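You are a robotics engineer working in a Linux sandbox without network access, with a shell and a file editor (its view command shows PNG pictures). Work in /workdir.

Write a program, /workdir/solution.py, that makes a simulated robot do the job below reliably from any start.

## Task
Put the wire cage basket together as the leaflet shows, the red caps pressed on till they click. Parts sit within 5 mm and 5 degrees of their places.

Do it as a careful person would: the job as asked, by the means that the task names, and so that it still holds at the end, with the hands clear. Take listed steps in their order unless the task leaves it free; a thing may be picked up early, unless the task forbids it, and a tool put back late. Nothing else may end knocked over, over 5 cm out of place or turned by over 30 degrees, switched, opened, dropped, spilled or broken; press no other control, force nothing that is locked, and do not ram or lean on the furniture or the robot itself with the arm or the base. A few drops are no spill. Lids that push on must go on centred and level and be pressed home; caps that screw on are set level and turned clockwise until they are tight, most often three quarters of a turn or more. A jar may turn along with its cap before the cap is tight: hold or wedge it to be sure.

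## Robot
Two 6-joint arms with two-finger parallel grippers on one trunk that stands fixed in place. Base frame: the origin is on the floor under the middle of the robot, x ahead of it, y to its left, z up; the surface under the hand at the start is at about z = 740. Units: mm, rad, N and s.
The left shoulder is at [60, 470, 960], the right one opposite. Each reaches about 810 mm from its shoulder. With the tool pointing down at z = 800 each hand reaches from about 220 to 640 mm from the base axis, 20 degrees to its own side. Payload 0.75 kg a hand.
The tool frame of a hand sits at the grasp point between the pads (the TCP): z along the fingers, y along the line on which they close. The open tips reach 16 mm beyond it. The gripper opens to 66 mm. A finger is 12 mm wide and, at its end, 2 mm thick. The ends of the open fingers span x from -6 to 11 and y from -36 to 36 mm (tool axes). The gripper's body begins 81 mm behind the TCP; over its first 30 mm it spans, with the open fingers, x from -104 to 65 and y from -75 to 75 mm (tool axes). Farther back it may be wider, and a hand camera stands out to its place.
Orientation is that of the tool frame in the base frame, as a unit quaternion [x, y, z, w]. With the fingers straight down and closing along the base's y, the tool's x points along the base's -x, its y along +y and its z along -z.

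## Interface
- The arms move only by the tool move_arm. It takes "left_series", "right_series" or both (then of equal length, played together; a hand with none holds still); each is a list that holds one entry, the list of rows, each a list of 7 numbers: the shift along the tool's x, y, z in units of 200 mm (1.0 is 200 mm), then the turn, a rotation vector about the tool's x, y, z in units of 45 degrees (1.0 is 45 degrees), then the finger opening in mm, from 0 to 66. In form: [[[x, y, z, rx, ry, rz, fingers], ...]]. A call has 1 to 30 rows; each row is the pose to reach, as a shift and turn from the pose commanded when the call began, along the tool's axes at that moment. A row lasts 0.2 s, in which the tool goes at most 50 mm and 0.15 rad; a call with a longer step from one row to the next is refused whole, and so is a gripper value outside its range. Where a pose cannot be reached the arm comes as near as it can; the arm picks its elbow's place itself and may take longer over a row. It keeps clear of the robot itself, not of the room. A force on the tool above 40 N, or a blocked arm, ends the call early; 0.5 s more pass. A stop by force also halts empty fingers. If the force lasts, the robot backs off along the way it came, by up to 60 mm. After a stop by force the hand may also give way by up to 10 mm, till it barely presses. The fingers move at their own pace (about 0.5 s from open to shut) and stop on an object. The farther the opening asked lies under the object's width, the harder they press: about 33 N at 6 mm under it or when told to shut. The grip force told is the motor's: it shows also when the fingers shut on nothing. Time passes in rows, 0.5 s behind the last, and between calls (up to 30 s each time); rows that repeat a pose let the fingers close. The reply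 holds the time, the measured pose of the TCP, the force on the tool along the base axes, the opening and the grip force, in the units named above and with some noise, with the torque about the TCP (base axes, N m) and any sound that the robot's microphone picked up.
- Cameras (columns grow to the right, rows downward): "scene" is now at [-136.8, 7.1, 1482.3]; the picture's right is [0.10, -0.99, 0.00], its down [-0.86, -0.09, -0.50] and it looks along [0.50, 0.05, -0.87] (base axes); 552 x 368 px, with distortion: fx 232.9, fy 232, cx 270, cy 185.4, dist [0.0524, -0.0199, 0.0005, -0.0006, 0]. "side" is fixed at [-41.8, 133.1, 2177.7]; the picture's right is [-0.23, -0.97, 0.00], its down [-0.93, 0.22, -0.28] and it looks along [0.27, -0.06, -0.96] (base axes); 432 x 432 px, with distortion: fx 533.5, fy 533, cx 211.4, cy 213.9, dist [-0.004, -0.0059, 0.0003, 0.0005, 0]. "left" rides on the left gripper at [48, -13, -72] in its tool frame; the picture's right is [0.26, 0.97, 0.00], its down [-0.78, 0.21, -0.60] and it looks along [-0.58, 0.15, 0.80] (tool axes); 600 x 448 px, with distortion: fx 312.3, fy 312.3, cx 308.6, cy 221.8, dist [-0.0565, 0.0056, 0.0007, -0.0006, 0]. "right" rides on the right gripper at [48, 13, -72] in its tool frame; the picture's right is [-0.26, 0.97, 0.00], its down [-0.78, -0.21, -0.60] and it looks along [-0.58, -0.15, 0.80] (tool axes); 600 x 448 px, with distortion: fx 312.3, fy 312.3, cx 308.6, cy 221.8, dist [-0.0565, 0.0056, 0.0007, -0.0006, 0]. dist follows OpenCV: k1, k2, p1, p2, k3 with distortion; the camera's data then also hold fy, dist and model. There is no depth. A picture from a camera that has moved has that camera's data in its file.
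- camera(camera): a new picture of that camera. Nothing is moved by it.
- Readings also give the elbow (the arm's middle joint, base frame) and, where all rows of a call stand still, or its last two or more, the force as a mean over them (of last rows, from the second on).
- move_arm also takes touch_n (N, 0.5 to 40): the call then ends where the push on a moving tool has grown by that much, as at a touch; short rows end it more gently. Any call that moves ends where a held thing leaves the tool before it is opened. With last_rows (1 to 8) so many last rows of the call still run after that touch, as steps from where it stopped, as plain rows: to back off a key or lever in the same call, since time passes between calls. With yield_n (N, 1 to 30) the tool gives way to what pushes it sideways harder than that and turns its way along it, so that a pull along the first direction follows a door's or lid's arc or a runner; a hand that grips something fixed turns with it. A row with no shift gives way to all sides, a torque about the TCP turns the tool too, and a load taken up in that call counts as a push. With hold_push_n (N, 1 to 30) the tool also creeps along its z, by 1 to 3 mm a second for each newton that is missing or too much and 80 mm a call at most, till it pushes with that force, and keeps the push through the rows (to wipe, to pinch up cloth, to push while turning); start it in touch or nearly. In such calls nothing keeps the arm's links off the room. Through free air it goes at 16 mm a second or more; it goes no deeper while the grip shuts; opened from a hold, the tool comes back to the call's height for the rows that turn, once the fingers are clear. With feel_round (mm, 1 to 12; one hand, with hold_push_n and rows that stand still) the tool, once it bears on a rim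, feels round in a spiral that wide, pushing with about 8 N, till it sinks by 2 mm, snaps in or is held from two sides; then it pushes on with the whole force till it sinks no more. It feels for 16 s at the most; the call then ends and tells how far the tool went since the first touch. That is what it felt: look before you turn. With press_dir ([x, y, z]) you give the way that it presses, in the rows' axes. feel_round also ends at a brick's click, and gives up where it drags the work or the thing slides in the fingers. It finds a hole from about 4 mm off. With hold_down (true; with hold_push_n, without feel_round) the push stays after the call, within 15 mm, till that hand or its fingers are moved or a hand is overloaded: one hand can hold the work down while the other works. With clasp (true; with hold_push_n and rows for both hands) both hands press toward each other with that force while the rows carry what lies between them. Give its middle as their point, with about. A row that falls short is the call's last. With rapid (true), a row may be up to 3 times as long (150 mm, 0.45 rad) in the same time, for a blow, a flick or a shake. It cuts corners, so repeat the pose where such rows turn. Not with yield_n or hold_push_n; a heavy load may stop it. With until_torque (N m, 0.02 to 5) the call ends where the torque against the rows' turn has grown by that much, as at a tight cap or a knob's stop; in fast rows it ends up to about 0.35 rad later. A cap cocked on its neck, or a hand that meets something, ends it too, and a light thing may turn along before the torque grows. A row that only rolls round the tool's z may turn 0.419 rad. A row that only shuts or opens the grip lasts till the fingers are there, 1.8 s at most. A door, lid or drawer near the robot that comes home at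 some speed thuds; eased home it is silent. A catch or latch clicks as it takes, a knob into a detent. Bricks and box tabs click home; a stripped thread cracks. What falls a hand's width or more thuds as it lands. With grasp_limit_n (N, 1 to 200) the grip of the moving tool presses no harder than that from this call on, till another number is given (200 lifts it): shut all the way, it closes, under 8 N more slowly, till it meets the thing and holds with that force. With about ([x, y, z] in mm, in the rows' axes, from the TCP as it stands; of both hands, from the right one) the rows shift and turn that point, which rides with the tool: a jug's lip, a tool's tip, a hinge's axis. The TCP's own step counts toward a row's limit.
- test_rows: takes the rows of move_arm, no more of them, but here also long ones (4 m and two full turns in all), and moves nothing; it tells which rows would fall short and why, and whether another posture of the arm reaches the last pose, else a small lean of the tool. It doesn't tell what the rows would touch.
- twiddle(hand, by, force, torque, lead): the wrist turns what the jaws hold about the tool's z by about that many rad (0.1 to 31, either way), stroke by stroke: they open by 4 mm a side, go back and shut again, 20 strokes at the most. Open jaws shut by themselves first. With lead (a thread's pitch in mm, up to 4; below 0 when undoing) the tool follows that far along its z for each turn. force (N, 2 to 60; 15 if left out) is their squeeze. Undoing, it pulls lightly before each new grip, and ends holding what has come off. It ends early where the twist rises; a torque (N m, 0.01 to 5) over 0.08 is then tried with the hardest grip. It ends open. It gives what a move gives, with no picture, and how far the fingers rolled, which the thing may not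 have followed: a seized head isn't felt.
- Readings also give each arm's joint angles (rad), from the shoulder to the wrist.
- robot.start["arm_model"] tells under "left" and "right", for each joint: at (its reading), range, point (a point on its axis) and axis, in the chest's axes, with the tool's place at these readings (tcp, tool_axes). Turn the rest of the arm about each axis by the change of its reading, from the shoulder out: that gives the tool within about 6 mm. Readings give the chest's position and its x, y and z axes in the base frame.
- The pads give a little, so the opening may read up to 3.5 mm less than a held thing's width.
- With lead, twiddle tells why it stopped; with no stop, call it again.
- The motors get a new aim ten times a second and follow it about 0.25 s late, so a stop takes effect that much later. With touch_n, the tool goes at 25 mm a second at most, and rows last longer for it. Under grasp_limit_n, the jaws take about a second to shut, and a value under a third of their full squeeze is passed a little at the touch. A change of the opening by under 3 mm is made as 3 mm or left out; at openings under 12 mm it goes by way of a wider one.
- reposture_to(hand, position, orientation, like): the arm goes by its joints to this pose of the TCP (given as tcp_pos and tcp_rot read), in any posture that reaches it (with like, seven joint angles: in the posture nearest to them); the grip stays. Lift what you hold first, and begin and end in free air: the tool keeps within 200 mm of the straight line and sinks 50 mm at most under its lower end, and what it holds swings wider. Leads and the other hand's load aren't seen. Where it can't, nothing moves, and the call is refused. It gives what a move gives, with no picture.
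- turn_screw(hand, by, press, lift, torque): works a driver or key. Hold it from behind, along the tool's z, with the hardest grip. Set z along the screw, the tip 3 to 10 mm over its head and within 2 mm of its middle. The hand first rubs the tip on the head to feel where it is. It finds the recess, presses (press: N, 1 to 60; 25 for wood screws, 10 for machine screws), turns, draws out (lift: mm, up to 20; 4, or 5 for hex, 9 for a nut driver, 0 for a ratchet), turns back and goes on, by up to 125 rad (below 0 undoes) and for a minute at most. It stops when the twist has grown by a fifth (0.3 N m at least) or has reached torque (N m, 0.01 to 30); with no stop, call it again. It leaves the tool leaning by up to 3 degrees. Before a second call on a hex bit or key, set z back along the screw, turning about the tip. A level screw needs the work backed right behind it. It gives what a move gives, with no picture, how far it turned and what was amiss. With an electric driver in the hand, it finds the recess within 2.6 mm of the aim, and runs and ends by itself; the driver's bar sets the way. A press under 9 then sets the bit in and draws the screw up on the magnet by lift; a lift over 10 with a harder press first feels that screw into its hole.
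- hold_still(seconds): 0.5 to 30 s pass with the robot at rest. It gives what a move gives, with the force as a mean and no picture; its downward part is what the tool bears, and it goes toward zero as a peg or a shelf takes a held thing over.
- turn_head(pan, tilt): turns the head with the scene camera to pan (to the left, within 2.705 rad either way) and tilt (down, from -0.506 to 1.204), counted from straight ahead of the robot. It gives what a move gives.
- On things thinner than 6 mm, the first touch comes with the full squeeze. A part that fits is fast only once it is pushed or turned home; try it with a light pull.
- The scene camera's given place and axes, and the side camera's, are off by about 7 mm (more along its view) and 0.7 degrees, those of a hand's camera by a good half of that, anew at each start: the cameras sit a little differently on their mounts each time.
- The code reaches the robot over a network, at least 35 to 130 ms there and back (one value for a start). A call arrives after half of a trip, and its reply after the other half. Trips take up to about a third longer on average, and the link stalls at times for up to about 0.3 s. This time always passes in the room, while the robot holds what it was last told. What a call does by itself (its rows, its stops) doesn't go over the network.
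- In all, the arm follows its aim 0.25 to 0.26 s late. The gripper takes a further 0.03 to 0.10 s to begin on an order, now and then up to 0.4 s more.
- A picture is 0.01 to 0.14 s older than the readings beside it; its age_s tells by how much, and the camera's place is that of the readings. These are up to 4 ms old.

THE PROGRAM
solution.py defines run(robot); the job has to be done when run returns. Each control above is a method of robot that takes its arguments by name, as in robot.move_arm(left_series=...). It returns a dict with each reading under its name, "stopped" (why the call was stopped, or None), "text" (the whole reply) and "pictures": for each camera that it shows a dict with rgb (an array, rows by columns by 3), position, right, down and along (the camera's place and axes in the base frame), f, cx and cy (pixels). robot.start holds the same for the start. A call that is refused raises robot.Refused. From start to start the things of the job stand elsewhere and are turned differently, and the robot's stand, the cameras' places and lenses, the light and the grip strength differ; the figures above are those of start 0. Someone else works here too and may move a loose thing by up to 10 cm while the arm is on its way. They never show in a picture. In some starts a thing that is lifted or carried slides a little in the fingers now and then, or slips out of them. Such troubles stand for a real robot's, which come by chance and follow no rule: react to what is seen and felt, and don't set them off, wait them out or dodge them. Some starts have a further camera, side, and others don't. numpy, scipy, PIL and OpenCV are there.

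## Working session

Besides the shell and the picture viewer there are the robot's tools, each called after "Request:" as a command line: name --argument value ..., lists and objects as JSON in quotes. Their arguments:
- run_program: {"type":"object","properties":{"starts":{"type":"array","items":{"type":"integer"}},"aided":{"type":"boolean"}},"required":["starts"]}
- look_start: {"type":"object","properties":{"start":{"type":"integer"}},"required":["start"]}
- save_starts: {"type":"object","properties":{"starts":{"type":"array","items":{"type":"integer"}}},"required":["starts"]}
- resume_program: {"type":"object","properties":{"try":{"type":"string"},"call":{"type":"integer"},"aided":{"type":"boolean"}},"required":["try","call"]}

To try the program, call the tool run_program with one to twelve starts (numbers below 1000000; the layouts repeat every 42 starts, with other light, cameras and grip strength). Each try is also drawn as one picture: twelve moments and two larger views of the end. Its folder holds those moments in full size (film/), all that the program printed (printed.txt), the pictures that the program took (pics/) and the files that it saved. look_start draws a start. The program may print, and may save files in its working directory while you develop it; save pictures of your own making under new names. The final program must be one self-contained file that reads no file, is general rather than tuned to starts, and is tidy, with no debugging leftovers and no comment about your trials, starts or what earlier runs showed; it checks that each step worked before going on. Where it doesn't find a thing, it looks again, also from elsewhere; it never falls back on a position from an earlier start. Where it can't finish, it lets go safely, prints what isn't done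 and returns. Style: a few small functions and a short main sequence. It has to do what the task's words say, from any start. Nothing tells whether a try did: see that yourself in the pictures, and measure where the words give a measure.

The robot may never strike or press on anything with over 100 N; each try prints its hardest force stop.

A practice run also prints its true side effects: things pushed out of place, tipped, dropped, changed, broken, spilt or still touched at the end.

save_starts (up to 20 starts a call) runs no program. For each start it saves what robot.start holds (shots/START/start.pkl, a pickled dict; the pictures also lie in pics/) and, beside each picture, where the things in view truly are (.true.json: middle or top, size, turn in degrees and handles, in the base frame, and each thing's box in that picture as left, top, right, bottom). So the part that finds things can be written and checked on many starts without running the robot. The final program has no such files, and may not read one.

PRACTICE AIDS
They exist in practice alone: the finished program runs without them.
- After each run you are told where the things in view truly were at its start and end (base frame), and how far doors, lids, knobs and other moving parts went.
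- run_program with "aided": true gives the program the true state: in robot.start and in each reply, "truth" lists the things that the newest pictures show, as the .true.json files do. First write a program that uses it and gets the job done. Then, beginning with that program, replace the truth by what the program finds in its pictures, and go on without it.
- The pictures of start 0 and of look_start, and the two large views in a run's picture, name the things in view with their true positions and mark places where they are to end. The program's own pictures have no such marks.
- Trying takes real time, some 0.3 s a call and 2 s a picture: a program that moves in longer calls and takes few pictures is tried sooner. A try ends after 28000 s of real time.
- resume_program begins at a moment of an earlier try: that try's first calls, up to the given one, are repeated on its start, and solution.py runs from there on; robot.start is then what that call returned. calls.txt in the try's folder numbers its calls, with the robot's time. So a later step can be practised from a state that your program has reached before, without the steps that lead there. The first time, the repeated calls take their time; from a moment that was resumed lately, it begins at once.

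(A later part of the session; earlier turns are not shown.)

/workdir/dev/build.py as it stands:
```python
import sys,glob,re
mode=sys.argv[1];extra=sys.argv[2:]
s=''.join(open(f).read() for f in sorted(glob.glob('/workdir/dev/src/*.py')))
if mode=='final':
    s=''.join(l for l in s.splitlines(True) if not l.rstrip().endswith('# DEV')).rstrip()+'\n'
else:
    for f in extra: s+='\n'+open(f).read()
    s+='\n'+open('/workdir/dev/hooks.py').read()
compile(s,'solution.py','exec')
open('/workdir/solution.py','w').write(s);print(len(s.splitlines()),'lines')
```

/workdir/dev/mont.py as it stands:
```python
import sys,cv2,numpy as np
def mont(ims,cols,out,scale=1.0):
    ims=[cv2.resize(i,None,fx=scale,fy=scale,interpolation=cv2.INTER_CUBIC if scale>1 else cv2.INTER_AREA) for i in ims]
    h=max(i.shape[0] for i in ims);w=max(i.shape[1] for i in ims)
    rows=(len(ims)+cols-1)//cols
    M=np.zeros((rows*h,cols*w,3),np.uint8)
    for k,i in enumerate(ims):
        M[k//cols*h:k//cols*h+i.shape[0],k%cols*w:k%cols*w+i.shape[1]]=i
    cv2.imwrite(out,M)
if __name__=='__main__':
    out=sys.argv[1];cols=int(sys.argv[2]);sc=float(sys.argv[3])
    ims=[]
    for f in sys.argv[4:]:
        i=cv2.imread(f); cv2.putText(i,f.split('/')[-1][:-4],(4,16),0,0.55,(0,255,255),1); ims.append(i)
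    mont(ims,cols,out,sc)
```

```bash
cd /workdir/dev; cat src/68* src/70* src/75* src/78*
```

```text
# ---------------------------------------------------------------- routes

SWEEP = np.array([600, 600, 500, 240, 280, 140])   # about how far each joint moves the hand, mm a radian
RISE = np.array([0, -1, 0.3, 0, 0.4, 0])


def ways_out(arm, q):
    """Postures above and behind a given one."""
    tool = arm.frames(q)[-1]
    poses = [shift(z=up) @ tool @ shift(z=-back) for up, back in ((30, 0), (80, 0), (160, 0), (0, 50), (50, 50), (120, 110))]
    return [*arm.joints_to(np.array(poses)), *(q + np.outer((0.15, 0.35, 0.6), RISE))]


def righted(arm, q):
    """A posture like a given one, but with the load upright."""
    tool = arm.frames(q)[-1]
    up = (tool @ inverse(arm.grasp))[:3, :3] @ arm.load.kind.up_at(arm.grasp)
    swing = Rotation.from_rotvec(unit(np.cross(up, (0, 0, 1))) * np.arccos(up[2].clip(-1, 1))).as_matrix()
    return arm.joints_to(make_pose(swing @ tool[:3, :3], tool[:3, 3]))


def route_gauge(room, arm, opening):
    """A function that tells how clear a posture is: for the arm and its load, and for a load that slides or falls."""
    riding, load = hand_points(opening), arm.load
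    obstacles = room.obstacles([load], room.other(arm).bulk())
    if not load:
        return lambda q: [obstacles.clearance(arm.points(q, riding)), 99]
    held, up = inverse(arm.grasp), load.kind.up_at(arm.grasp)
    riding = np.r_[riding, apply(held, load.kind.points)]
    pits = [(np.eye(4), (-900, room.front + 10, -900, 900, 0, 2000))]
    pits += [(deck.pose, (-115, 115, -75, 75, 0, 900)) for deck in room.all(DECK) if load.kind is CAP]
    hazards, droop = room.obstacles([load], pits), min(60, 1.2 * np.hypot(*(arm.grasp @ PAD)[:2, 3]))

    def gauge(q):
        pose = shift(z=-droop) @ arm.frames(q)[-1] @ held
        upright = 50 - np.arccos(np.clip(pose[2, :3] @ up, -1, 1)) / DEG * (load.kind in PANELS)
        return [obstacles.clearance(arm.points(q, riding)), min(hazards.clearance(apply(pose, load.kind.points)), upright)]

    return gauge


def plan_route(arm, goal, gauge):
    """The corners of a short and clear way to some joint angles; near its ends it may be tight."""
    ends = np.array([arm.q, goal])
    vias = [via for q in (*ends, ends.mean(0)) for via in ways_out(arm, q)] + [PARKED, PARKED + 0.3 * RISE]
    if arm.load and arm.load.kind in PANELS:
        vias += [righted(arm, q + rise * RISE) for q in np.linspace(*ends, 6)[1:-1] for rise in (0.1, 0.35)]
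    stops, clear = np.r_[ends, np.clip(vias, *JOINT_LIMITS)], np.array([gauge(q) for q in ends])
    length = np.linalg.norm((stops[:, None] - stops) * SWEEP, axis=2)
    cost, lacks = length + 30, {}

    def lack_at(q):
        away = np.linalg.norm((ends - q) * SWEEP, axis=1, keepdims=True)
        return (np.minimum(28, np.min(clear + away / 8, axis=0)) - 3 - gauge(q)).clip(0)

    while True:
        following, path = dijkstra(cost, indices=1, return_predecessors=True)[1], [0]
        while path[-1] != 1:
            path.append(following[path[-1]])
        legs = list(zip(path[1:], path))
        if all(leg in lacks for leg in legs):
            break
        for leg in set(legs) - set(lacks):
            lacks[leg] = np.max([lack_at(q) for q in np.linspace(*stops[list(leg)], int(length[leg] / 20) + 2)], axis=0)
            cost[leg] += lacks[leg] ** 2 @ (10, 0) + lacks[leg] @ (20, 5)
    worst = np.max([lacks[leg] for leg in legs], axis=0)
    if worst[0] > 5: note('tight route', arm.side, worst, len(lacks))  # DEV
    if worst[0] > 20:
        raise Trouble(f'no free way for the {arm.side} arm')
    return stops[path[1:]]


def travel(room, arm, goal, opening=None):
    """Goes to some joint angles, over or round whatever is in the way."""
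    route = plan_route(arm, goal, route_gauge(room, arm, max(arm.width, opening or 0)))
    arm.follow(route, opening, 0.8 if arm.load else 1.0, rest=2)


def park(room, arm):
    if abs(arm.q - PARKED).max() > 0.15:
        travel(room, arm, PARKED)


# ---------------------------------------------------------------- planning grasps and views

STAND_OFF, HAND_GAP = 55.0, 12.0
ATTITUDES = np.array([turn('z', yaw * DEG) @ turn('y', pitch * DEG) @ turn('x', roll * DEG) for yaw in range(0, 360, 20)
                      for pitch in range(-150, 181, 30) for roll in range(-90, 91, 30)])
Hold = collections.namedtuple('Hold', 'arm grasp q cost')


def strain(q):
    """The cost of a posture: none well inside the joints' ranges, endless at their ends."""
    room = np.minimum(q - JOINT_LIMITS[0], JOINT_LIMITS[1] - q) - [0, 0.01, 0.2, 0, 0.05, 0.04]
    return 9 * np.sum(np.where(room < 0, np.inf, np.maximum(1 - room / [0.1, 0.19, 0.5, 0.4, 0.3, 0.3], 0) ** 3), axis=-1)


def crowding(gaps, enough=16.0):
    return np.inf if gaps.min() < 1.5 else 12 * np.linalg.norm(np.maximum(1 - gaps / enough, 0) ** 3)


def opening_for(kind, grasp):
    return kind.width_at(grasp) + 20


def cheapest(costs, surcharge):
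    """The least cost and its index, given lower bounds and a function that works out the rest for an index."""
    best = np.inf, None
    for index in np.argsort(costs)[:200]:
        if costs[index] < best[0] - 0.1:
            best = min(best, (costs[index] + surcharge(index), index), key=lambda entry: entry[0])
    return best


def rate_grasp(arm, kind, grasp, pose, lift, obstacles):
    """The cost of holding a part at a pose and a lift above it, and the twin of that pose that is best for it."""
    def crowded(k):
        stages = (near[k], opening), ((near[k] + back[k]) / 2, opening), (back[k], OPEN)
        return crowding(np.min([obstacles.gaps(arm.points(q, hand_points(width))) for q, width in stages], axis=0))

    tools, opening = pose @ kind.twins @ grasp, opening_for(kind, grasp)
    above, near, back = arm.joints_to(np.array([shift(z=lift) @ tools, tools, tools @ shift(z=-STAND_OFF)]))
    cost, index = cheapest(np.max([strain(above), strain(near), strain(back) / 2], axis=0), crowded)
    return cost, None if index is None else kind.twins[index]


def rate_grasps(room, kind, pose, lift, obstacles):
    """The ways to hold a part at a pose, by arm and grasp number."""
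    holds = {}
    for arm, (number, (grasp, price)) in itertools.product(room.arms, enumerate(kind.grasps)):
        cost, twin = rate_grasp(arm, kind, grasp, pose, lift, obstacles)
        if twin is not None:
            holds[arm, number] = Hold(arm, twin @ grasp, arm.joints_to(pose @ twin @ grasp), cost + price)
    return holds


def by_cost(holds):
    return sorted(holds.values(), key=lambda hold: hold.cost)


def meeting_pose(room, part, holds):
    """A pose in the air at which both arms reach their grasps on a part: if it can be, low and well over the table,
    upright, and near the postures that the arms come from and go on to."""
    def crowded(k):
        clouds = [hold.arm.points(q[k], hand_points(OPEN)) for hold, q in postures]
        apart = [Boxes(postures[a][0].arm.bulk(postures[a][1][k])[:2]).clearance(clouds[b]) for a, b in ((0, 2), (2, 0))]
        return crowding(np.r_[apart, obstacles.gaps(np.r_[(*clouds, apply(poses[k], part.kind.points))])] - 20, 20)

    obstacles = room.obstacles([part])
    places = np.array([shift(room.front + x, y, TABLE + z) for x in (30, 90, 150) for y in (-70, 70) for z in (160, 220, 280, 340)])
    poses = (places[:, None] @ ATTITUDES @ shift(*-part.kind.middle)).reshape(-1, 4, 4)
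    postures = [(hold, hold.arm.joints_to(poses @ hold.grasp @ shift(z=-back))) for hold in holds for back in (0, STAND_OFF)]
    costs = sum(strain(q) / 2 + abs(q[:, 3]) / 10 + abs(q - hold.q).sum(1) / 12 for hold, q in postures)
    costs += (15 if part.kind in PANELS else 2) * (1 - poses[:, 2, :3] @ part.kind.up_at(holds[0].grasp) + abs(poses[:, 2, 1]) / 4)
    costs += np.repeat((places[:, 2, 3] - TABLE) / 150 + ((places[:, 0, 3] - room.front - 150) / 80) ** 2, len(ATTITUDES))
    index = cheapest(costs, crowded)[1]
    return None if index is None else poses[index]


def hands_apart(kind, grasp, other, gap):
    boxes = Boxes([(grasp, hand_bulk(kind.width_at(grasp) + 10))])
    stages = (0, opening_for(kind, other)), (STAND_OFF, OPEN)
    return all(boxes.clearance(apply(other @ shift(z=-back), hand_points(width))) > gap for back, width in stages)


def plan_meeting(room, part, given, taken, gap):
    """The twin of the taker's grasp with which a part can be handed over, and the part's pose for that; or None."""
    for grasp in part.kind.twins @ taken.grasp:
        if hands_apart(part.kind, given.grasp, grasp, gap):
            pose = meeting_pose(room, part, [given, taken._replace(grasp=grasp)])
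            if pose is not None:
                return grasp, pose


def plan_handover(room, part, given, puts, gap):
    """A meeting after which the other arm can place a part, or else hand it back for that; or None."""
    kind, taker = part.kind, room.other(given.arm)
    lasts = [twin @ put.grasp for put in by_cost(puts) if put.arm is given.arm for twin in kind.twins][:60]
    middles = (Hold(taker, grasp, PARKED, price) for grasp, price in sorted(kind.grasps, key=lambda entry: entry[1])
               if any(hands_apart(kind, given.grasp, twin @ grasp, gap) for twin in kind.twins)
               and any(hands_apart(kind, grasp, last, HAND_GAP) for last in lasts))
    holds = itertools.chain((put for put in by_cost(puts) if put.arm is taker), middles)
    return next(filter(None, (plan_meeting(room, part, given, taken, gap) for taken in holds)), None)


def plan_pick(room, parts, puts):
    """Which of some parts to pick up and how, given the holds that can put it in place."""
    picks = [(part, key, pick) for part in parts
             for key, pick in rate_grasps(room, part.kind, part.pose, 50, room.obstacles([part])).items()]
    plans = []
    for (part, key, pick), (put_key, put) in itertools.product(picks, puts.items()):
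        if key == put_key:
            plans.append((pick.cost + put.cost - part.kind.grasps[key[1]][1], part, pick, None))
        elif put.arm is not pick.arm and part.kind is not CAP:
            plans.append((pick.cost + put.cost + 5, part, pick, put))
    for rank, (cost, part, pick, taken) in enumerate(sorted(plans, key=lambda plan: plan[0])):
        if not taken or rank < 5000 and plan_meeting(room, part, pick, taken, HAND_GAP):
            note('plan', part.kind.name, cost, pick.arm.side, describe(pick.grasp), bool(taken))  # DEV
            return part, pick
    for part, _, pick in sorted(picks, key=lambda entry: entry[2].cost)[:60]:
        if plan_handover(room, part, pick, puts, HAND_GAP - 2):
            note('plan', part.kind.name, 100 + pick.cost, pick.arm.side, describe(pick.grasp))  # DEV
            return part, pick
    dump('noplan', (room, parts, puts))  # DEV
    raise Trouble(f'the hands cannot bring a {parts[0].kind.name} to its place')


def gazes(arm, target, distances, obstacles):
    """Postures from which an arm's camera has a point in the free part of its picture."""
    heading = np.arctan2(*(target - arm.shoulder)[1::-1]) / DEG + arm.belief.random.uniform(-10, 10)
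    for distance, swing, tilt in itertools.product(distances, (0, -25, 25, -50, 50, -75, 75), (25, 0, 50, -20)):
        seen = apply(arm.camera.local, np.array([0, -0.28, 0.96]) * distance)
        q = arm.joints_to(grasp_at(target, heading + swing, tilt) @ PAD @ shift(*-seen))
        if strain(q) < 4 and obstacles.clearance(arm.points(q, hand_points(OPEN))) > 30:
            yield q


def relative_motion(thing, other, points):
    """How points move with one thing against another, per unit of each of the belief's corrections."""
    motion = thing.locate()[1] - other.locate()[1]
    return np.concatenate([twists(shift(*-point))[:3] @ motion for point in points])


def turn_to(room, arm, target, motion, drop=0.0, distances=(180, 230, 290, 360, 440, 530)):
    """Brings an arm's camera to where its picture of a point tells most about some motion.
    It leaves room for the other hand to go down by a drop, and to draw back."""
    belief, here, root = room.belief, arm.q, room.belief.root()

    def doubt_left(q):
        arm.q = q
        samples = belief.visible(arm.lens, arm.camera, room.things, room.screens(arm))
        before_deck = hidden(9 * samples['point'], DECK.far, inverse(arm.camera.pose) @ room.all(DECK)[0].pose)
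        samples, arm.q = select(samples, ~before_deck | (samples['tone'] != WIRE)), here
        of_load = np.array([thing is other.load for thing in room.things])[samples['thing']]
        shown = 300 + of_load * samples['weight'] @ np.sqrt(abs(samples['point'][:, 2]))
        return np.sum(motion @ narrowed(root, samples['rate'] @ root, samples['trust'] / 3) * motion) / shown ** 2

    other = room.other(arm)
    leeway = [shift(z=-down) @ other.pose @ shift(z=-back) for down in (0, drop) for back in (0, STAND_OFF)]
    obstacles = room.obstacles(more=[bulk for tool in leeway for bulk in other.bulk(other.joints_to(tool))])
    postures = list(itertools.islice(gazes(arm, target, distances, obstacles), 28))
    if len(postures) < 3: note('few gazes', len(postures))  # DEV
    if postures:
        travel(room, arm, min(postures, key=doubt_left), OPEN)


# ---------------------------------------------------------------- getting to know the room

def lookouts(room):
    """Readies one camera after another to look over the table: the head's, then the hands' from several places."""
    yield None
    yield None
    for arm in room.arms[::-1]:
        for x, y in ((620, 300), (380, 330), (330, 60), (560, 60)):
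            target = np.array([x, y * np.sign(arm.shoulder[1]), TABLE])
            for q in itertools.islice(gazes(arm, target, (450, 520), room.obstacles()), 1):
                travel(room, arm, q, OPEN)
                yield arm
        park(room, arm)


def set_found(thing, camera, pose):
    """Stands a thing where a camera saw it on the table; it shares that camera's error."""
    eye, motion = camera.locate()
    ray, motion = pose[:3, 3] - eye[:3, 3], twists(shift(*-pose[:3, 3])) @ motion
    motion[:3] -= np.outer(ray / ray[2], motion[2])
    motion[3:5] = 0
    doubt = doubt_of((3, 3, 0.2), 0.05) if thing.kind is CAP else doubt_of((8, 8, 0.2), (0.05, 0.05, 3))
    thing.put(None, pose, doubt, twists(shift(*pose[:3, 3])) @ motion)


def find(room, kind, skip=0):
    """Looks for a kind of thing till it is found, passing over the first few lookouts if asked to."""
    for viewer in itertools.islice(lookouts(room), skip, None):
        view, camera = room.picture(viewer)
        score, pose = search(view, camera.pose, kind, room.screens(viewer, room.things, 3))
        note('find', kind.name, float(score))  # DEV
        if score > 0.25:
            thing = room.add(kind, None, pose, doubt_of(0, 0))
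            set_found(thing, camera, pose)
            return thing
    raise Trouble(f'no {kind.name} is to be seen')


def find_again(room):
    """Follows the deck, the rack or the stand, should someone have moved one of them."""
    view, head = room.picture()
    for thing in (*room.all(DECK), *room.all(RACK), *room.all(STAND)):
        others = [other for other in room.things if not other.rides_on(thing)]
        score, pose = search(view, head.pose, thing.kind, room.screens(None, others, 3))
        if score > 0.25 and np.linalg.norm(pose[:2, 3] - thing.pose[:2, 3]) > 18:
            x, y, *_, yaw = to_step(inverse(thing.pose) @ pose)
            motion = shift(x, y) @ turn('z', (yaw + np.pi / 4) % (np.pi / 2) - np.pi / 4)
            room.choose((view, head), thing, [(np.eye(4), doubt_of(0, 0)), (motion, doubt_of((8, 8, 0), (0, 0, 4)))])
    room.study(view, head, [*filter(None, (room.lost, *(arm.load for arm in room.arms)))])


def survey(room):
    """Parks the arms, finds the things, and learns each arm's errors from a few looks at them. Gives the deck."""
    room.things = []
    for arm in room.arms:
        arm.glide(shift(z=max(5, TABLE + 300 - arm.pose[2, 3])) @ arm.pose)
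        arm.reposture(PARKED)
        gauge_camera(room, arm)
    room.take(room.robot.turn_head(pan=0.0, tilt=0.85))
    deck, rack, stand, _ = (find(room, kind) for kind in (DECK, RACK, STAND, LEAFLET))
    for kind, y in RACK_SLOTS:
        room.add(kind, rack, shift(0, y, 12), doubt_of((0.8, 0.5, 0.2), (0.9, 0.1, 0.2)))
    unsure = [stand] + [room.add(POST, stand, shift(36 * sx, 40 * sy, 8), doubt_of(0.2, 0.2)) for sx, sy in CORNERS]
    view, head = room.picture()
    room.study(view, head, unsure)
    room.wall = room.all(LEAFLET)[0].pose[0, 3] + 190
    for holder in (stand, rack):
        arm = min(room.arms, key=lambda arm: abs(arm.shoulder[1] - holder.pose[1, 3]))
        for thing in (deck, deck, holder, holder):
            errors = np.eye(len(room.belief.mean))[[*arm.offsets, thing.slots[5]]]
            turn_to(room, arm, apply(thing.pose, (0, 0, 50)), errors, distances=(340, 450))
            picture = room.picture(arm)
            if thing in unsure:   # the stand is nearly square: try it both ways round
                room.choose(picture, stand, [(turn('z', angle), doubt_of(0, 0)) for angle in (0, np.pi / 2)], 0)
                unsure = []
            room.study(*picture, unsure)
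        park(room, arm)
    room.front = front_edge(view, head.pose)
    return deck


# ---------------------------------------------------------------- finding a part that has fallen or swung

WAYS = 12   # directions of edges that are told apart
FLIPS = np.array([np.eye(4)] + [turn(axis, np.pi) for axis in 'xyz'])


def way_of(dx, dy):
    return np.rint(np.arctan2(dy, dx) * (WAYS / np.pi)).astype(int) % WAYS


class Clue:
    """The edges in a picture that no known thing accounts for, made ready for trying many poses of a part."""

    def __init__(self, room, view, camera, part):
        others, self.eye = [thing for thing in room.things if thing is not part], camera.pose
        self.view, self.marks = view, part.kind.far.marks()
        rays = np.dstack([(np.dstack(np.meshgrid(*map(np.arange, view.size))) - view.centre) / view.focal, np.ones(view.size[::-1])])
        shade = 30 * colour_maps(view, self.eye)['red'] if part.kind is CAP else view.image.mean(2) / view.grain
        shade = cv2.remap(shade, np.float32(view.project(rays)), None, cv2.INTER_LINEAR, borderMode=cv2.BORDER_REPLICATE)
        dx, dy = cv2.Sobel(shade, -1, 1, 0), cv2.Sobel(shade, -1, 0, 1)
        edges = (cv2.Canny(np.int16(dx), np.int16(dy), 12, 24, L2gradient=True) > 0) & (way_of(dy, -dx) == np.arange(WAYS)[:, None, None])
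        samples, known = room.belief.visible(view, camera, others, room.screens(camera.parent)), np.zeros_like(edges)
        known[(way_of(*(samples['normal'][:, ::-1] * [1, -1]).T), *self.pixels(*(samples['point'][:, :2] / samples['point'][:, 2:]).T))] = True
        edges &= ~maximum_filter(known, (3, 7, 7), mode='wrap')
        self.away = np.array([cv2.distanceTransform(np.uint8(~layer), cv2.DIST_L2, 3) for layer in maximum_filter(edges, (3, 1, 1), mode='wrap')])
        coarse = 2000 * rays[2::4, 2::4]
        depth = 2000 * np.min([free_share(coarse.reshape(-1, 3), shape, inverse(self.eye) @ pose, grow)
                               for shape, pose, grow in room.screens(camera.parent, others, -2)], axis=0)
        self.depth = np.pad(cv2.resize(depth.reshape(coarse.shape[:2]), view.size - 8, interpolation=cv2.INTER_NEAREST), 4)

    def focus(self, blur):
        """Sets how many pixels off a mark may lie. Where edges are dense, a hit counts for less."""
        hit = np.exp(-0.5 * (self.away / blur) ** 2)
        self.worth = hit - 0.15 - 0.5 * np.array([cv2.blur(layer, (41, 41)) for layer in hit])

    def pixels(self, x, y):
        view = self.view
        return [(value * float(view.focal[k]) + float(view.centre[k] + 0.5)).clip(0, view.size[k] - 1).astype(int) for k, value in ((1, y), (0, x))]

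    def rate(self, poses):
        (x, y, z), (dx, dy, dz) = (np.moveaxis(np.float32(inverse(self.eye) @ poses)[:, :3] @ marks, 1, 0) for marks in self.marks)
        x, y = x / z.clip(1), y / z.clip(1)
        row, column = self.pixels(x, y)
        return np.mean(self.worth[way_of(dx - x * dz, dy - y * dz), row, column] * (z < self.depth[row, column]), axis=1)


def jolts(random, count, mm, degrees):
    """Random motions, from a tenth of a size up to all of it."""
    steps = random.normal(size=(count, 6)) * doubt_of(mm, degrees) * 0.1 ** random.random((count, 1))
    motions = np.tile(np.eye(4), (count, 1, 1))
    motions[:, :3, :3], motions[:, :3, 3] = Rotation.from_rotvec(steps[:, 3:]).as_matrix(), steps[:, :3]
    return motions


def fallen_poses(random, kind, place, spread, count=15000):
    """Random poses in which a part may have come to rest near a place: flat or leaning, on the table or on something."""
    yaw, side, end = random.uniform(0, 4, (3, count)) * np.pi / 2
    level = random.random(count) < 0.5
    poses = turn('z', yaw) @ turn('x', side - level * (side % (np.pi / 2))) @ turn('y', end - end % (np.pi / 2)) @ shift(*-kind.middle)
    poses[:, :2, 3] += place[:2] + jolts(random, count, spread, 0)[:, :2, 3]
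    poses[:, 2, 3] = TABLE + random.choice([0, 0, 12, 32, 50], count) - np.min(poses[:, 2, :3] @ kind.points.T, axis=1)
    return poses


def best_poses(random, part, clues, poses):
    """Improves many guesses at a part's pose by random changes, keeping ever fewer. Gives them with the best first."""
    def rate(poses):
        amiss = TABLE - np.min(poses[:, 2, :3] @ corners.T + poses[:, 2, 3:], axis=1)
        if part.parent and not part.parent.kind:
            pads = np.einsum('nij,ni->nj', poses[:, :3, :3], part.parent.pose[:3, 3] - poses[:, :3, 3])
            amiss = np.max(abs(pads - kind.middle) - np.ptp(corners, axis=0) / 2, axis=1) - 2
        return np.mean([clue.rate(poses) for clue in clues], axis=0) - (amiss - 4).clip(0) / 100

    kind = part.kind
    middle, corners = shift(*kind.middle), box_points(kind.bulk[0], 999)
    for blur, keep in ((7, 1500), (6, 500), (5, 250), (4, 120), (3, 60), (2, 30), (1.5, 10)):
        for clue in clues:
            clue.focus(blur)
        poses = poses[np.argsort(-np.concatenate([rate(some) for some in np.array_split(poses, 10)]))[:keep]]
        for _ in range(6):
            count = 1500 // keep * keep
            motions = jolts(random, count, 3 * blur, 3 * blur)
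            leaps = random.random(count) < 0.25
            motions[leaps] = (FLIPS[random.integers(0, 4, count)] @ jolts(random, count, np.ptp(corners, axis=0) / 3, 0))[leaps]
            tries = np.r_[[poses], poses @ middle @ motions.reshape(-1, keep, 4, 4) @ inverse(middle)]
            poses = tries[rate(tries.reshape(-1, 4, 4)).reshape(-1, keep).argmax(0), np.arange(keep)]
    note('hunt', np.sort(-rate(poses))[[0, 2, 9]] * -100, [int(100 * clue.rate(poses[[rate(poses).argmax()]])[0]) for clue in clues])  # DEV
    return poses[np.argsort(-rate(poses))]


def look_round(room, part, target, distances, clues):
    """Adds clues from the free hands' cameras, each looking at a point from a new side."""
    def merit(q):
        eye = arm.frames(q)[-1] @ arm.camera.local
        around = apply(inverse(eye), target + box_points((-30, 30, -30, 30, 0, 0), 20))
        blocked = np.mean(np.any([hidden(around, shape, inverse(eye) @ pose) for shape, pose, _ in screens], axis=0))
        ray = unit(eye[:3, 3] - target)
        return min(np.linalg.norm(ray - unit(clue.eye[:3, 3] - target)) for clue in clues) + ray[2] / 3 - blocked - around[0, 2] / 700

    free = sorted((arm for arm in room.arms if not arm.load), key=lambda arm: np.linalg.norm(arm.shoulder - target))
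    for arm, count in zip(free, (2, 1)):
        screens = room.screens(arm, [thing for thing in room.things if thing is not part])
        keep_out = [(shift(*target), (-110, 110, -110, 110, -110, 90))] + room.other(arm).bulk()
        postures = list(gazes(arm, target, distances, room.obstacles(more=keep_out)))
        for _ in range(min(count, len(postures))):
            travel(room, arm, max(postures, key=merit), OPEN)
            picture = room.picture(arm)
            room.study(*picture, [part])
            dump('clue', (room, *picture, part))  # DEV
            clues.append(Clue(room, *picture, part))
        park(room, arm)


def find_lost(room):
    """Finds the part that is not where it was thought to be: from afar first, then from nearer."""
    part, random = room.lost, room.belief.random
    holder, clues = part.parent.pose, [Clue(room, *room.picture(), part)]
    dump('clue', (room, clues[0].view, room.head, part))  # DEV
    poses = np.array([shift(z=z) @ part.pose for z in range(0, 170, 3)])
    for distances, spread in (((400, 480, 560), 250), ((280, 340, 420, 500), 100)):
        target = apply(part.pose, part.kind.middle)
        look_round(room, part, target, distances, clues)
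        guesses = fallen_poses(random, part.kind, target, spread) if part.parent.kind else holder @ jolts(random, 9000, 20, 90) @ part.on_parent
        poses = best_poses(random, part, clues, np.r_[poses, guesses])
        part.put(part.parent, inverse(part.parent.pose) @ poses[0], doubt_of(2.5, 2.5))
        note('FOUND', part.kind.name, part.pose[2, :3], true_of(part))  # DEV
    room.lost = None
```

```bash
cd /workdir/dev; cat src/80* src/90*; cat hooks.py
```

```text
# ---------------------------------------------------------------- handling the parts

class Seat:
    """A part's place on a base, which it enters from a depth above."""

    def __init__(self, kind, base, local, depth):
        self.kind, self.base, self.local, self.depth = kind, base, local, depth

    @property
    def pose(self):
        return self.base.pose @ self.local

    def offset(self, part):
        """The shift and turn of a part from the seat."""
        steps = [to_step(inverse(self.pose) @ part.pose @ twin) for twin in self.kind.twins]
        return min(steps, key=lambda step: np.linalg.norm(step[3:])) * [1, 1, 1, 1, 1, self.kind is not CAP]


def sight(room, picture, *things):
    """Makes sure of some things by a picture, allowing that they may have been pushed along the table."""
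    for frame in room.things:
        if not frame.parent and any(thing.rides_on(frame) for thing in things):
            room.choose(picture, frame, [(np.eye(4), scale * doubt_of((1, 1, 0), (0, 0, 0.6))) for scale in (0.3, 7)])
    fits = room.study(*picture)
    for thing in things:
        if is_misfit(*fits[thing]):
            room.lost = thing.parent and thing
            raise Trouble(f'the {thing.kind.name} is not where it should be')


def slips(pads):
    """Guesses at how a load may have slid and swung between the pads."""
    down = -unit(pads.pose[2, :3] * [1, 0, 1])
    return [(np.eye(4), doubt_of(0, 0))] + [(shift(*down * mm) @ turn('y', angle * DEG), doubt_of((5, 0.1, 5), (1.5, 5, 1)))
                                            for mm in (3, 22) for angle in range(-28, 29, 14)]


def inspect(room, arm, against, drop=0.0):
    """Has the other hand's camera make sure how a load is held, and where it is against some frame."""
    part, other, grasp = arm.load, room.other(arm), arm.grasp
    feet = apply(part.pose, [(x, 0, 0) for x in part.kind.bulk[0, 0] * (part.kind is not CAP)])
    arm.pads.loosen(doubt_of((2, 0.1, 2), (0.7, 1.5, 0.4)))
    turn_to(room, other, part.pose[:3, 3], relative_motion(part, against, feet)[[0, 1, 3, 4]], drop)
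    check_hold(arm)
    picture = room.picture(other)
    room.choose(picture, arm.pads, slips(arm.pads))
    sight(room, picture, *{part, against} & {*room.things})
    if abs(apply(grasp @ inverse(arm.grasp), part.kind.points) - part.kind.points).max() > 12:
        room.lost = part if part.kind in PANELS else None
        raise Trouble(f'the {part.kind.name} has slid in the fingers')


def settle(arm, goal, point, mm=1.0):
    """Nudges the tool till a point that rides with it is in place."""
    for _ in range(6):
        place = apply(arm.pose, point)
        if np.all(abs(miss(arm.pose, goal, place)) < doubt_of((mm, mm, 2), (1.4 * arm.lean, 1.4 * arm.lean, 0.5))):
            break
        arm.nudge(goal, place)


def check_hold(arm):
    if not arm.holds:
        raise Trouble(f'the {arm.load.kind.name} has slipped out of the {arm.side} hand')


def carry(room, arm, pose):
    travel(room, arm, arm.joints_to(pose @ arm.grasp))
    check_hold(arm)


def close_on(room, arm, part, grasp):
    """Brings the fingers round a part, looking on the way, and shuts them."""
    planned = part.pose @ grasp
    travel(room, arm, arm.joints_to(planned @ shift(z=-STAND_OFF)), OPEN)
    for back in (30, 0):
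        sight(room, room.picture(arm), part)
        if np.any(abs(to_step(inverse(planned) @ part.pose @ grasp)) > doubt_of(12, 8)):
            raise Trouble(f'the {part.kind.name} has moved')
        arm.glide(part.pose @ grasp @ shift(z=-back), opening_for(part.kind, grasp))
    settle(arm, part.pose @ grasp, PAD[:3, 3])
    arm.span = part.kind.width_at(grasp)
    if arm.span == PLATE:   # so thin an edge is caught only with the fingertips right down
        arm.glide(part.pose @ grasp @ shift(z=6))
    arm.grip(0)
    note('gripped', arm.width, true_of(part))  # DEV
    if not arm.holds:
        let_go(arm)
        raise Trouble(f'the {arm.side} hand missed the {part.kind.name}')


def take_hold(room, arm, part, grasp):
    close_on(room, arm, part, grasp)
    held = inverse(arm.pose) @ part.pose
    arm.pads.put(arm, PAD, doubt_of((1, 0.5, 1), (1.5, 2, 1.5)))
    part.put(arm.pads, inverse(PAD) @ shift(y=-(held @ grasp @ PAD)[1, 3]) @ held, doubt_of(0.1, 0.05))
    arm.load = part


def let_go(arm):
    """Opens the fingers and draws them back."""
    arm.load = None
    arm.grip(arm.span + 20)
    arm.glide(arm.pose @ shift(z=-STAND_OFF))


def pick_up(room, parts, puts):
    """Takes one of some parts and draws it straight up till it is free."""
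    part, (arm, grasp, *_) = plan_pick(room, parts, puts)
    obstacles, points = room.obstacles([part]), apply(part.pose, part.kind.points)
    lift = next(z for z in itertools.count(50, 10) if obstacles.clearance(points + [0, 0, z]) > 6)
    take_hold(room, arm, part, grasp)
    rest = arm.pose
    for z in () if part.kind is CAP else (8, 18, 28):
        arm.nudge(shift(z=z) @ rest, part.pose[:3, 3])
        if not arm.holds:
            arm.grip(OPEN)   # it has slid to the fingertips, or out: it sinks back into its holder
            check_hold(arm)
    arm.glide(shift(z=lift) @ rest)
    check_hold(arm)
    room.look(arm)


def bring_low(room, arm):
    """Brings a load down to the lowest free place over the table, where it can be let go."""
    obstacles, here, kind = room.obstacles([arm.load]), arm.pose, arm.load.kind
    riding = np.r_[hand_points(arm.span + 20), apply(inverse(arm.grasp), kind.points)]
    for z, x, y in itertools.product(range(0, 300, 4), range(80, 400, 60), range(0, 400, 60)):
        tool = make_pose(here[:3, :3], (room.front + x, y * np.sign(arm.shoulder[1]), TABLE + z))
        q = arm.joints_to(tool)
        if strain(q) < 4 and obstacles.clearance(arm.points(q, riding)) > 2:
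            return travel(room, arm, q)


def draw_nearer(room, deck):
    """Slides the deck some 3 cm toward the robot by one of its clips."""
    holds = by_cost(rate_grasps(room, DECK, deck.pose, 0, room.obstacles([deck])))
    if not holds:
        raise Trouble('the deck is out of reach')
    arm, grasp, *_ = holds[0]
    close_on(room, arm, deck, grasp)
    rest = arm.pose
    for pull in range(15, 61, 5):
        if rest[0, 3] - arm.pose[0, 3] < 28:
            arm.glide(shift(-pull) @ rest)
            note('  pull', arm.pose[:3, 3] - rest[:3, 3], true_of(deck))  # DEV
    arm.glide(arm.pose)
    deck.move(shift(*(arm.pose - rest)[:3, 3] @ deck.pose[:3, :2]), doubt_of((5, 5, 0), (0, 0, 4)))
    let_go(arm)
    park(room, arm)
    sight(room, room.picture(), deck)


def lower(arm, pose, height, step):
    """Lowers the load in short steps to a height over a pose. Tells whether it got there."""
    stalls = 0
    while stalls < 3:
        before = arm.load.pose[2, 3] - pose[2, 3]
        if before < height + 2:
            return True
        arm.nudge(pose @ shift(z=max(height, before - step)) @ arm.grasp, arm.load.pose[:3, 3])
        note('  lower', to_step(inverse(pose) @ arm.load.pose) / doubt_of(1, 1), (arm.q - arm.aim) * 1000)  # DEV
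        stalls = (stalls + 1) * (before - arm.load.pose[2, 3] + pose[2, 3] < 1.5)
    return False


def pass_on(room, giver, puts):
    """Passes a load from hand to hand."""
    part, taker, given = giver.load, room.other(giver), Hold(giver, giver.grasp, giver.q, 0)
    plan = plan_handover(room, part, given, puts, HAND_GAP - 2) or plan_handover(room, part, given, puts, HAND_GAP - 7)
    if not plan:
        raise Trouble(f'the hands cannot pass the {part.kind.name} on')
    grasp, meeting = plan
    note('plan handover', taker.side, describe(grasp), meeting[:3, 3], meeting[2, :3])  # DEV
    carry(room, giver, meeting)
    inspect(room, giver, taker)
    take_hold(room, taker, part, grasp)
    let_go(giver)


def line_up(room, arm, seat, twin):
    """Brings a load to just over its seat, watched by the other hand's camera."""
    carry(room, arm, seat.pose @ twin @ shift(z=seat.depth + 22))
    inspect(room, arm, seat.base, seat.depth + 22)
    room.look(arm)
    for height in (8, 4):
        settle(arm, seat.pose @ twin @ shift(z=seat.depth + height) @ arm.grasp, inverse(arm.grasp)[:3, 3], height / 5)
        room.look(room.other(arm))
    note('hover', seat.offset(arm.load) / doubt_of(1, 1), true_of(arm.load))  # DEV


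def lead_in(room, arm, seat, twin):
    """Lowers a load into its seat, wiggling it where it sticks. If it does not go in, it is drawn out again."""
    part = arm.load
    for height, step in ((max(seat.depth - 12, 0), 5), (0, 15)):
        if not lower(arm, seat.pose @ twin, height, step):
            note('wiggle', seat.offset(part) / doubt_of(1, 1), true_of(part))  # DEV
            arm.sag = SAG
            settle(arm, seat.pose @ twin @ shift(z=seat.offset(part)[2] + 2.5) @ arm.grasp, inverse(arm.grasp)[:3, 3], 0.7)
            arm.press(arm.q, 5, part.pose[:3, 3], sway=4)
            if not lower(arm, seat.pose @ twin, height, step):
                break
    check_hold(arm)
    arm.pads.loosen(doubt_of((1, 0.1, 1), (0.7, 1, 0.4)))
    fits = room.look(room.other(arm))
    note('entered', seat.offset(part) / doubt_of(1, 1), true_of(part))  # DEV
    if is_misfit(*fits[part]) or np.any(abs(seat.offset(part)) > doubt_of((6, 6, seat.depth * 0.6), 8)):
        arm.glide(shift(z=seat.depth + 20 - seat.offset(part)[2]) @ arm.pose, pace=0.2)
        raise Trouble(f'the {part.kind.name} did not go in')


def press_home(room, arm, snaps):
    """Presses a load down: a cap harder and harder till it clicks, any other part lightly."""
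    q, point = arm.q, arm.load.pose[:3, 3]
    for force in (3, 8, 12, 16, 20, 24, 28) if arm.load.kind is CAP else (3,):
        if room.snaps == snaps:
            arm.press(q, force, point)
            note('  press', force, true_of(arm.load))  # DEV
    arm.press(arm.q, 0, point)


def leave_on(room, arm, seat, twin):
    """Leaves a load lying loose on a seat."""
    note('plan relay', seat.pose[:3, 3])  # DEV
    line_up(room, arm, seat, twin)
    lead_in(room, arm, seat, twin)
    arm.load.put(seat.base, seat.local, doubt_of(1, 1))
    let_go(arm)


def insert(room, arm, seat, twin):
    """Puts a load in its seat, lets go, and looks whether it sits right."""
    part, other, snaps = arm.load, room.other(arm), room.snaps
    line_up(room, arm, seat, twin)
    lead_in(room, arm, seat, twin)
    press_home(room, arm, snaps)
    heights = np.arange(0, max(seat.offset(part)[2], 0) + 3, 6)
    part.put(seat.base, seat.local @ twin, doubt_of(0, 0))
    let_go(arm)
    picture = room.picture(other)
    room.choose(picture, part, [(shift(z=z), doubt_of((0.6, 0.6, 2), 2 if z else 0.7)) for z in heights])
    room.study(*picture)
    note('placed', seat.offset(part) / doubt_of(1, 1), true_of(part))  # DEV
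    if np.any(abs(seat.offset(part)) > doubt_of(4, 4)) or part.kind is CAP and room.snaps == snaps:
        raise Trouble(f'the {part.kind.name} is not home')
    room.seated[seat] = part


# ---------------------------------------------------------------- the job

STEPS_A_PART = 20


def regroup(room):
    """Notes what the hands still hold, and takes the empty ones out of the way."""
    for arm in room.arms:
        if arm.load and not arm.holds:
            if not arm.in_step:
                arm.reposture(arm.aim)
            note('DROP', arm.load.kind.name, arm.load.pose[:3, 3], true_of(arm.load))  # DEV
            part, deck = arm.load, room.all(DECK)[0]
            if arm.opening < 1 < arm.width:
                bring_low(room, arm)
            fallen = shift(z=TABLE - apply(part.pose, part.kind.points)[:, 2].min()) @ part.pose
            part.put(deck, inverse(deck.pose) @ fallen, doubt_of(0, 0))
            room.lost = part
            let_go(arm)
    for arm in sorted(room.arms, key=lambda arm: room.belief.random.normal(-arm.width, 15)):
        if not arm.load:
            park(room, arm)
        if not arm.in_step:
            arm.reposture(arm.aim)


def loose_parts(room, kind, setbacks):
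    """The parts of a kind that are still to be placed; one that is out of its holder comes first."""
    parts = [part for part in room.all(kind) if part not in room.seated.values()]
    if kind is CAP:
        room.things = [thing for thing in room.things if thing.parent or thing not in parts]
        return [cap for cap in parts if cap.parent] or [find(room, CAP, setbacks % 4) for _ in range(4 - len(room.all(CAP)))]
    return [part for part in parts if part.parent.kind is DECK] or parts


def relays(room, seat, puts, obstacles):
    """For a cap, the bare posts on which one hand can leave it for the other to bring it to its seat."""
    bare = set(room.all(POST)) - {cap.parent for cap in room.all(CAP)} - {seat.base} if seat.kind is CAP else []
    return [stop for stop in cap_seats(bare) if rate_grasps(room, CAP, stop.pose, 50, obstacles).keys() & puts]


def advance(room, seat, setbacks):
    """Takes the next step toward filling a seat: fetches a part, gets a better grasp on it, or puts it in."""
    arm = next((arm for arm in room.arms if arm.load), None)
    parts = [arm.load] if arm else loose_parts(room, seat.kind, setbacks)
    obstacles = room.obstacles(parts * (len(parts) == 1))
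    puts = rate_grasps(room, seat.kind, seat.pose, seat.depth + 14, obstacles)
    stops = relays(room, seat, puts, obstacles)
    for stop in stops:
        holds = rate_grasps(room, CAP, stop.pose, 30, obstacles)
        puts = {key: hold._replace(cost=hold.cost + 30) for key, hold in holds.items()} | puts
    if not arm:
        return pick_up(room, parts, puts)
    for stop in [seat] + stops:
        twin = rate_grasp(arm, seat.kind, arm.grasp, stop.pose, seat.depth + 8, obstacles)[1]
        if twin is not None:
            return (insert if stop is seat else leave_on)(room, arm, stop, twin)
    pass_on(room, arm, puts)


def fill(room, seat):
    """Gets a part into a seat, taking stock after each step and after any trouble."""
    troubles = []
    for _ in range(STEPS_A_PART):
        try:
            regroup(room)
            if seat in room.seated:
                return
            if troubles:
                find_again(room)
            if room.lost:
                find_lost(room)
            advance(room, seat, len(troubles))
        except room.troubles as trouble:
            note('TROUBLE', trouble)  # DEV
            troubles.append(trouble)
    raise Trouble(troubles[-1] if troubles else f'the hands get no fit grasp on the {seat.kind.name}')


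def frame_seats(deck):
    """The seats of posts, divider, short panels and long panels, in the leaflet's order; of each, far ones first."""
    across = turn('z', np.pi / 2)
    steps = ([Seat(POST, deck, shift(sx * SOCKET_X, sy * SOCKET_Y, DECK_TOP - TENON), TENON) for sx, sy in CORNERS],
             [Seat(DIVIDER, deck, shift(z=DECK_TOP) @ across, CLIP_TOP - DECK_TOP)],
             [Seat(SHORT, deck, shift(side * SOCKET_X, 0, DECK_TOP) @ across, POST_TOP - TENON) for side in (-1, 1)],
             [Seat(LONG, deck, shift(0, side * SOCKET_Y, DECK_TOP), POST_TOP - TENON) for side in (-1, 1)])
    return [seat for step in steps for seat in sorted(step, key=lambda seat: -seat.pose[0, 3])]


def cap_seats(posts):
    return [Seat(CAP, post, shift(z=POST_TOP), STUD_TOP - POST_TOP) for post in sorted(posts, key=lambda post: -post.pose[1, 3])]


def get_ready(room):
    """Finds the things, and brings the deck within reach if a socket is not. Gives the deck."""
    try:
        deck = survey(room)
    except room.troubles as trouble:  # DEV
        note('TROUBLE', trouble)  # DEV
        deck = survey(room)  # DEV
    except room.troubles:
        deck = survey(room)
    if not all(rate_grasps(room, POST, shift(8) @ seat.pose, 36, room.obstacles([deck])) for seat in frame_seats(deck)[:4]):
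        draw_nearer(room, deck)
    return deck


def give_up(room, trouble):
    """Says what is not done, puts down what the hands hold and takes them clear."""
    placed = [seat.kind for seat in room.seated]
    wanting = [(count - placed.count(kind), kind.name) for kind, count in ((POST, 4), (DIVIDER, 1), (SHORT, 2), (LONG, 2), (CAP, 4))]
    print(f'Stopped, since {trouble}. Not in place:', ', '.join(f'{count} x {name}' for count, name in wanting if count) or 'nothing')
    for arm in room.arms:
        try:
            if arm.load:
                bring_low(room, arm)
                let_go(arm)
            park(room, arm)
        except room.troubles as trouble:
            print(f'The {arm.side} hand is not clear: {trouble}.')


def run(robot):
    room = Room(robot)
    try:
        deck = get_ready(room)
        for seat in frame_seats(deck):
            fill(room, seat)
        for seat in cap_seats(room.all(POST)):
            fill(room, seat)
        note('DONE')  # DEV
    except room.troubles as trouble:
        note('TROUBLE GAVE UP', trouble)  # DEV
        give_up(room, trouble)
import pickle,time,traceback
np.set_printoptions(suppress=True,linewidth=200,precision=1)
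_S={'t':0,'n':0,'log':None,'truth':[],'pic':0}
def note(*a):
    print(f"[{_S['n']} {_S['t']:.0f}s]",*[f'{x:.2f}' if isinstance(x,float) else x for x in a],file=_S['log'],flush=True)
class _Tap:
    def __init__(s,r): s.r=r;s.start=r.start;s.Refused=r.Refused;s.f=open('replies.pkl','wb');pickle.dump(r.start,s.f)
    def __getattr__(s,name):
        def call(**kw):
            try: r=getattr(s.r,name)(**kw)
            except s.Refused as e:
                note('REFUSED',name,e);pickle.dump((name,kw,str(e)),s.f);raise
            _S['n']+=1;_S['t']=r.get('time',_S['t'])
            if 'truth' in r: _S['truth']=r['truth']['things'] if isinstance(r['truth'],dict) else r['truth']
            d=dict(r);d['pictures']={c:{**p,'rgb':cv2.imencode('.png',p['rgb'],[cv2.IMWRITE_PNG_COMPRESSION,1])[1]} for c,p in r.get('pictures',{}).items()}
            pickle.dump((name,kw,d),s.f);s.f.flush()
            extra=[l for l in r['text'].split('\n') if l.split(':')[0] not in s.start and 'joints allow' not in l and 'mean force' not in l and l!='taken']
            if extra: note('!!',name,extra)
            return r
        return call
def true_of(thing):
    c=apply(thing.pose,thing.kind.middle);key=thing.kind.name.split()[0]
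    key={'post':'corner post' if thing.kind is POST else 'stand','panel':'rack'}.get(key,key)
    T=[t for t in _S['truth'] if key in t['name']]
    if not T: return ''
    t=min(T,key=lambda t:np.linalg.norm(t['centre']-c));return f"est-true {c-t['centre']} yaw {t['yaw']} tilt {t['tilt']}"
_run=run
def run(robot):
    _S['log']=open('log.txt','w');t0=time.time();c0=time.process_time()
    try: _run(_Tap(robot))
    except Exception:
        note(traceback.format_exc());print(traceback.format_exc()[-100:])
    note('END wall',time.time()-t0,'cpu',time.process_time()-c0)
def describe(g):
    p=(g@PAD)[:3,3];return f"at {p[0]:.0f},{p[2]:.0f} lean {np.arccos(-g[2,2].clip(-1,1))/DEG:.0f} roll {np.arcsin(g[2,1])/DEG:.0f} tilt {-np.arcsin(g[2,0])/DEG:.0f}"
def _overlay(view,samples,fit,name):
    im=np.ascontiguousarray((255*(view.image[:,:,::-1]/255).clip(0,1)**0.7).astype('u1'))
    for k,(p,n) in enumerate(zip(samples['pixel'],samples['normal'])):
        t=n[::-1]*[-1,1]*0.6
        cv2.line(im,tuple(((p-t)*16).astype(int)),tuple(((p+t)*16).astype(int)),(0,255,0) if fit[k]>0.3 else (0,0,255),1,cv2.LINE_AA,4)
    cv2.imwrite(name,im)
_observe=Belief.observe
def _obs(s,view,camera,things,screens):
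    before=[t.pose for t in things];s.last=None
    r=_observe(s,view,camera,things,screens)
    if _S.get('quiet'): return r
    who=camera.parent.side if camera.parent else 'head'
    note('  look',who,f'm{s.last[3]:.0f}' if s.last else '',' '.join(f"{t.kind.name.split()[-1][:2] if 'panel' not in t.kind.name[1:] else t.kind.name[:2]}{k}:{r[t][0]:.0f}/{r[t][1]*100:.0f}"+(f'(d{d:.0f})' if (d:=np.linalg.norm(t.pose[:3,3]-before[k][:3,3]))>2.5 else '') for k,t in enumerate(things) if r[t][0]>=12))
    if s.last and _S.get('draw',1): _overlay(view,s.last[0],s.last[2],f"o{_S['n']:04}.jpg")
    return r
Belief.observe=_obs
_choose=Room.choose
def _ch(*a,**k):
    _S['quiet']=1
    try: return _choose(*a,**k)
    finally: _S['quiet']=0
Room.choose=_ch

def dump(name,obj):
    names={id(v):k for k,v in globals().items() if isinstance(v,Kind) or isinstance(v,type) and k[0]!='_' and k not in('Rotation','ConvexHull')}
    class P(pickle.Pickler):
        def persistent_id(s,o):
            if isinstance(o,_Tap) or isinstance(o,type) and o.__name__=='Refused': return 'TABLE'
            return names.get(id(o))
    P(open(f"{name}{_S['n']:04}.pkl",'wb')).dump((obj,_S['truth']))
```

```bash
cd /workdir/dev; python3 build.py dev; cat s2.py; cat lg.sh; cat lib.py | head -60; ls ../runs | sed 's/_start/ /' | awk '{a[$1]=a[$1]" "$2} END{for(k in a) print k, a[k]}' | sort; df -h /workdir | tail -1
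```

```text
1868 lines
import sys,glob,re
for f in sorted(glob.glob(f'/workdir/runs/{sys.argv[1]}*/log.txt')):
    o=[];L=open(f).read().splitlines()
    for k,l in enumerate(L):
        m=re.match(r'\[(\d+) (\d+)s\] (.*)',l)
        if not m:
            if re.match(r'[A-Za-z_.]+(Error|Trouble|Refused)|Trouble',l): o.append(' EXC '+l[:90])
            continue
        n,t,s=m.groups()
        if s.startswith('plan handover'): o.append('H')
        elif s.startswith('plan relay'): o.append('R')
        elif s.startswith('plan '): o.append(' '+s[5])
        elif s.startswith('placed'): o.append('.')
        elif s.startswith('wiggle'): o.append(f'~{n}')
        elif s.startswith('chose') and int(n)>40: o.append(f'({n}c{s.split()[1]}{s.split()[3][:2]})')
        elif s.startswith(('TROUBLE','DROP','REFUSED','few','FOUND','hunt')): o.append(f'[{n} {s.replace("TROUBLE the ","")[:80]}]')
        elif s.startswith('!!') and 'snap' not in s and 'stopped' not in s and 'camera' not in s: o.append(f'<{n} {s[12:60]}>')
        elif s.startswith(('DONE','END')): o.append(f' {s[:4]}'+(f'{n} {t}s cpu{float(s.split()[-1]):.0f}' if s[0]=='E' else ''))
    o=[a for a,b in zip(o,['']+o) if not(a[0]=='[' and b[:1]=='[' and a.split(' ',1)[1]==b.split(' ',1)[1])]
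    print(f.split('/')[-2][4:],''.join(o))
#!/bin/bash
# lg.sh run a b
awk -F'[][ ]' -v a=$2 -v b=$3 '$2>=a && $2<=b' /workdir/runs/$1/log.txt | cut -c1-${4:-170}
import glob,pickle,sys,time,os
sys.path.insert(0,'/workdir/dev')
for f in sorted(glob.glob('/workdir/dev/src/*.py')): exec(compile(open(f).read(),f,'exec'))
from mont import mont
np.set_printoptions(suppress=True,linewidth=200,precision=1)
def note(*a): print(*a)
def load(run):
    f=open(f'/workdir/runs/{run}/replies.pkl','rb');start=pickle.load(f);C=[]
    while True:
        try: C.append(pickle.load(f))
        except Exception: break
    return start,C
def pic(p): return {**p,'rgb':cv2.imdecode(p['rgb'],1)} if p['rgb'].ndim<3 else p
def rectify(view,pose,xr,yr,res=0.25,plane='xy',off=0):
    X,Y=np.meshgrid(np.arange(*xr,res),np.arange(yr[1],yr[0],-res))
    P=np.stack({'xy':[X,Y,X*0+off],'xz':[X,X*0+off,Y],'yz':[X*0+off,X,Y]}[plane],-1)
    px=view.project(apply(pose,P))
    return view.colours(px)[:,:,::-1]*view.shows(px)[...,None]
def grid(im,xr,yr,res,st=20):
    im=np.ascontiguousarray(im.clip(0,255).astype('u1'))
    for x in range(int(np.ceil(xr[0]/st)*st),xr[1],st):
        cv2.putText(im,str(x),(int((x-xr[0])/res),10),0,.35,(0,255,255))
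        for y in range(int(np.ceil(yr[0]/st)*st),yr[1],st):
            cv2.circle(im,(int((x-xr[0])/res),int((yr[1]-y)/res)),1,(0,255,255),-1);cv2.putText(im,str(y),(0,int((yr[1]-y)/res)),0,.35,(0,255,255))
    return im
def overlay(view,samples,fit=None,sc=1,gamma=0.7):
    im=(255*(view.image[:,:,::-1]/255).clip(0,1)**gamma).astype('u1')
    im=cv2.resize(im,None,fx=sc,fy=sc,interpolation=cv2.INTER_CUBIC)
    for k,(p,n) in enumerate(zip(samples['pixel'],samples['normal'])):
        t=n[::-1]*[-1,1]*1.2
        c=(255,255,0) if fit is None else (0,255,0) if fit[k]>0.3 else (0,0,255)
        cv2.line(im,tuple((((p-t+.5)*sc-.5)*16).astype(int)),tuple((((p+t+.5)*sc-.5)*16).astype(int)),c,1,cv2.LINE_AA,4)
    return im
def tool(l,c): return make_pose(Rotation.from_quat(l[c+'_tcp_rot']).as_matrix(),l[c+'_tcp_pos'])

def undump(f):
    class U(pickle.Unpickler):
        def persistent_load(s,k): return globals()[k]
    return U(open(f,'rb')).load()
def dump(*a): pass
002  1
004  0
005  0
006  0
007  0 10 6
008  17 2
009  11 20 3
010  1 25
011  1
012  1 10 15 2 22 6
013  1 20
014  0 1 20 3
015  0 11 3 5 7 9
016  0 10 14 21 3 30 36 9
017  0 14 17 2 22 26 33 38 39 7
018  1 15 24 29 5 6
/dev/vda        252G  8.7G   73G  11% /
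```

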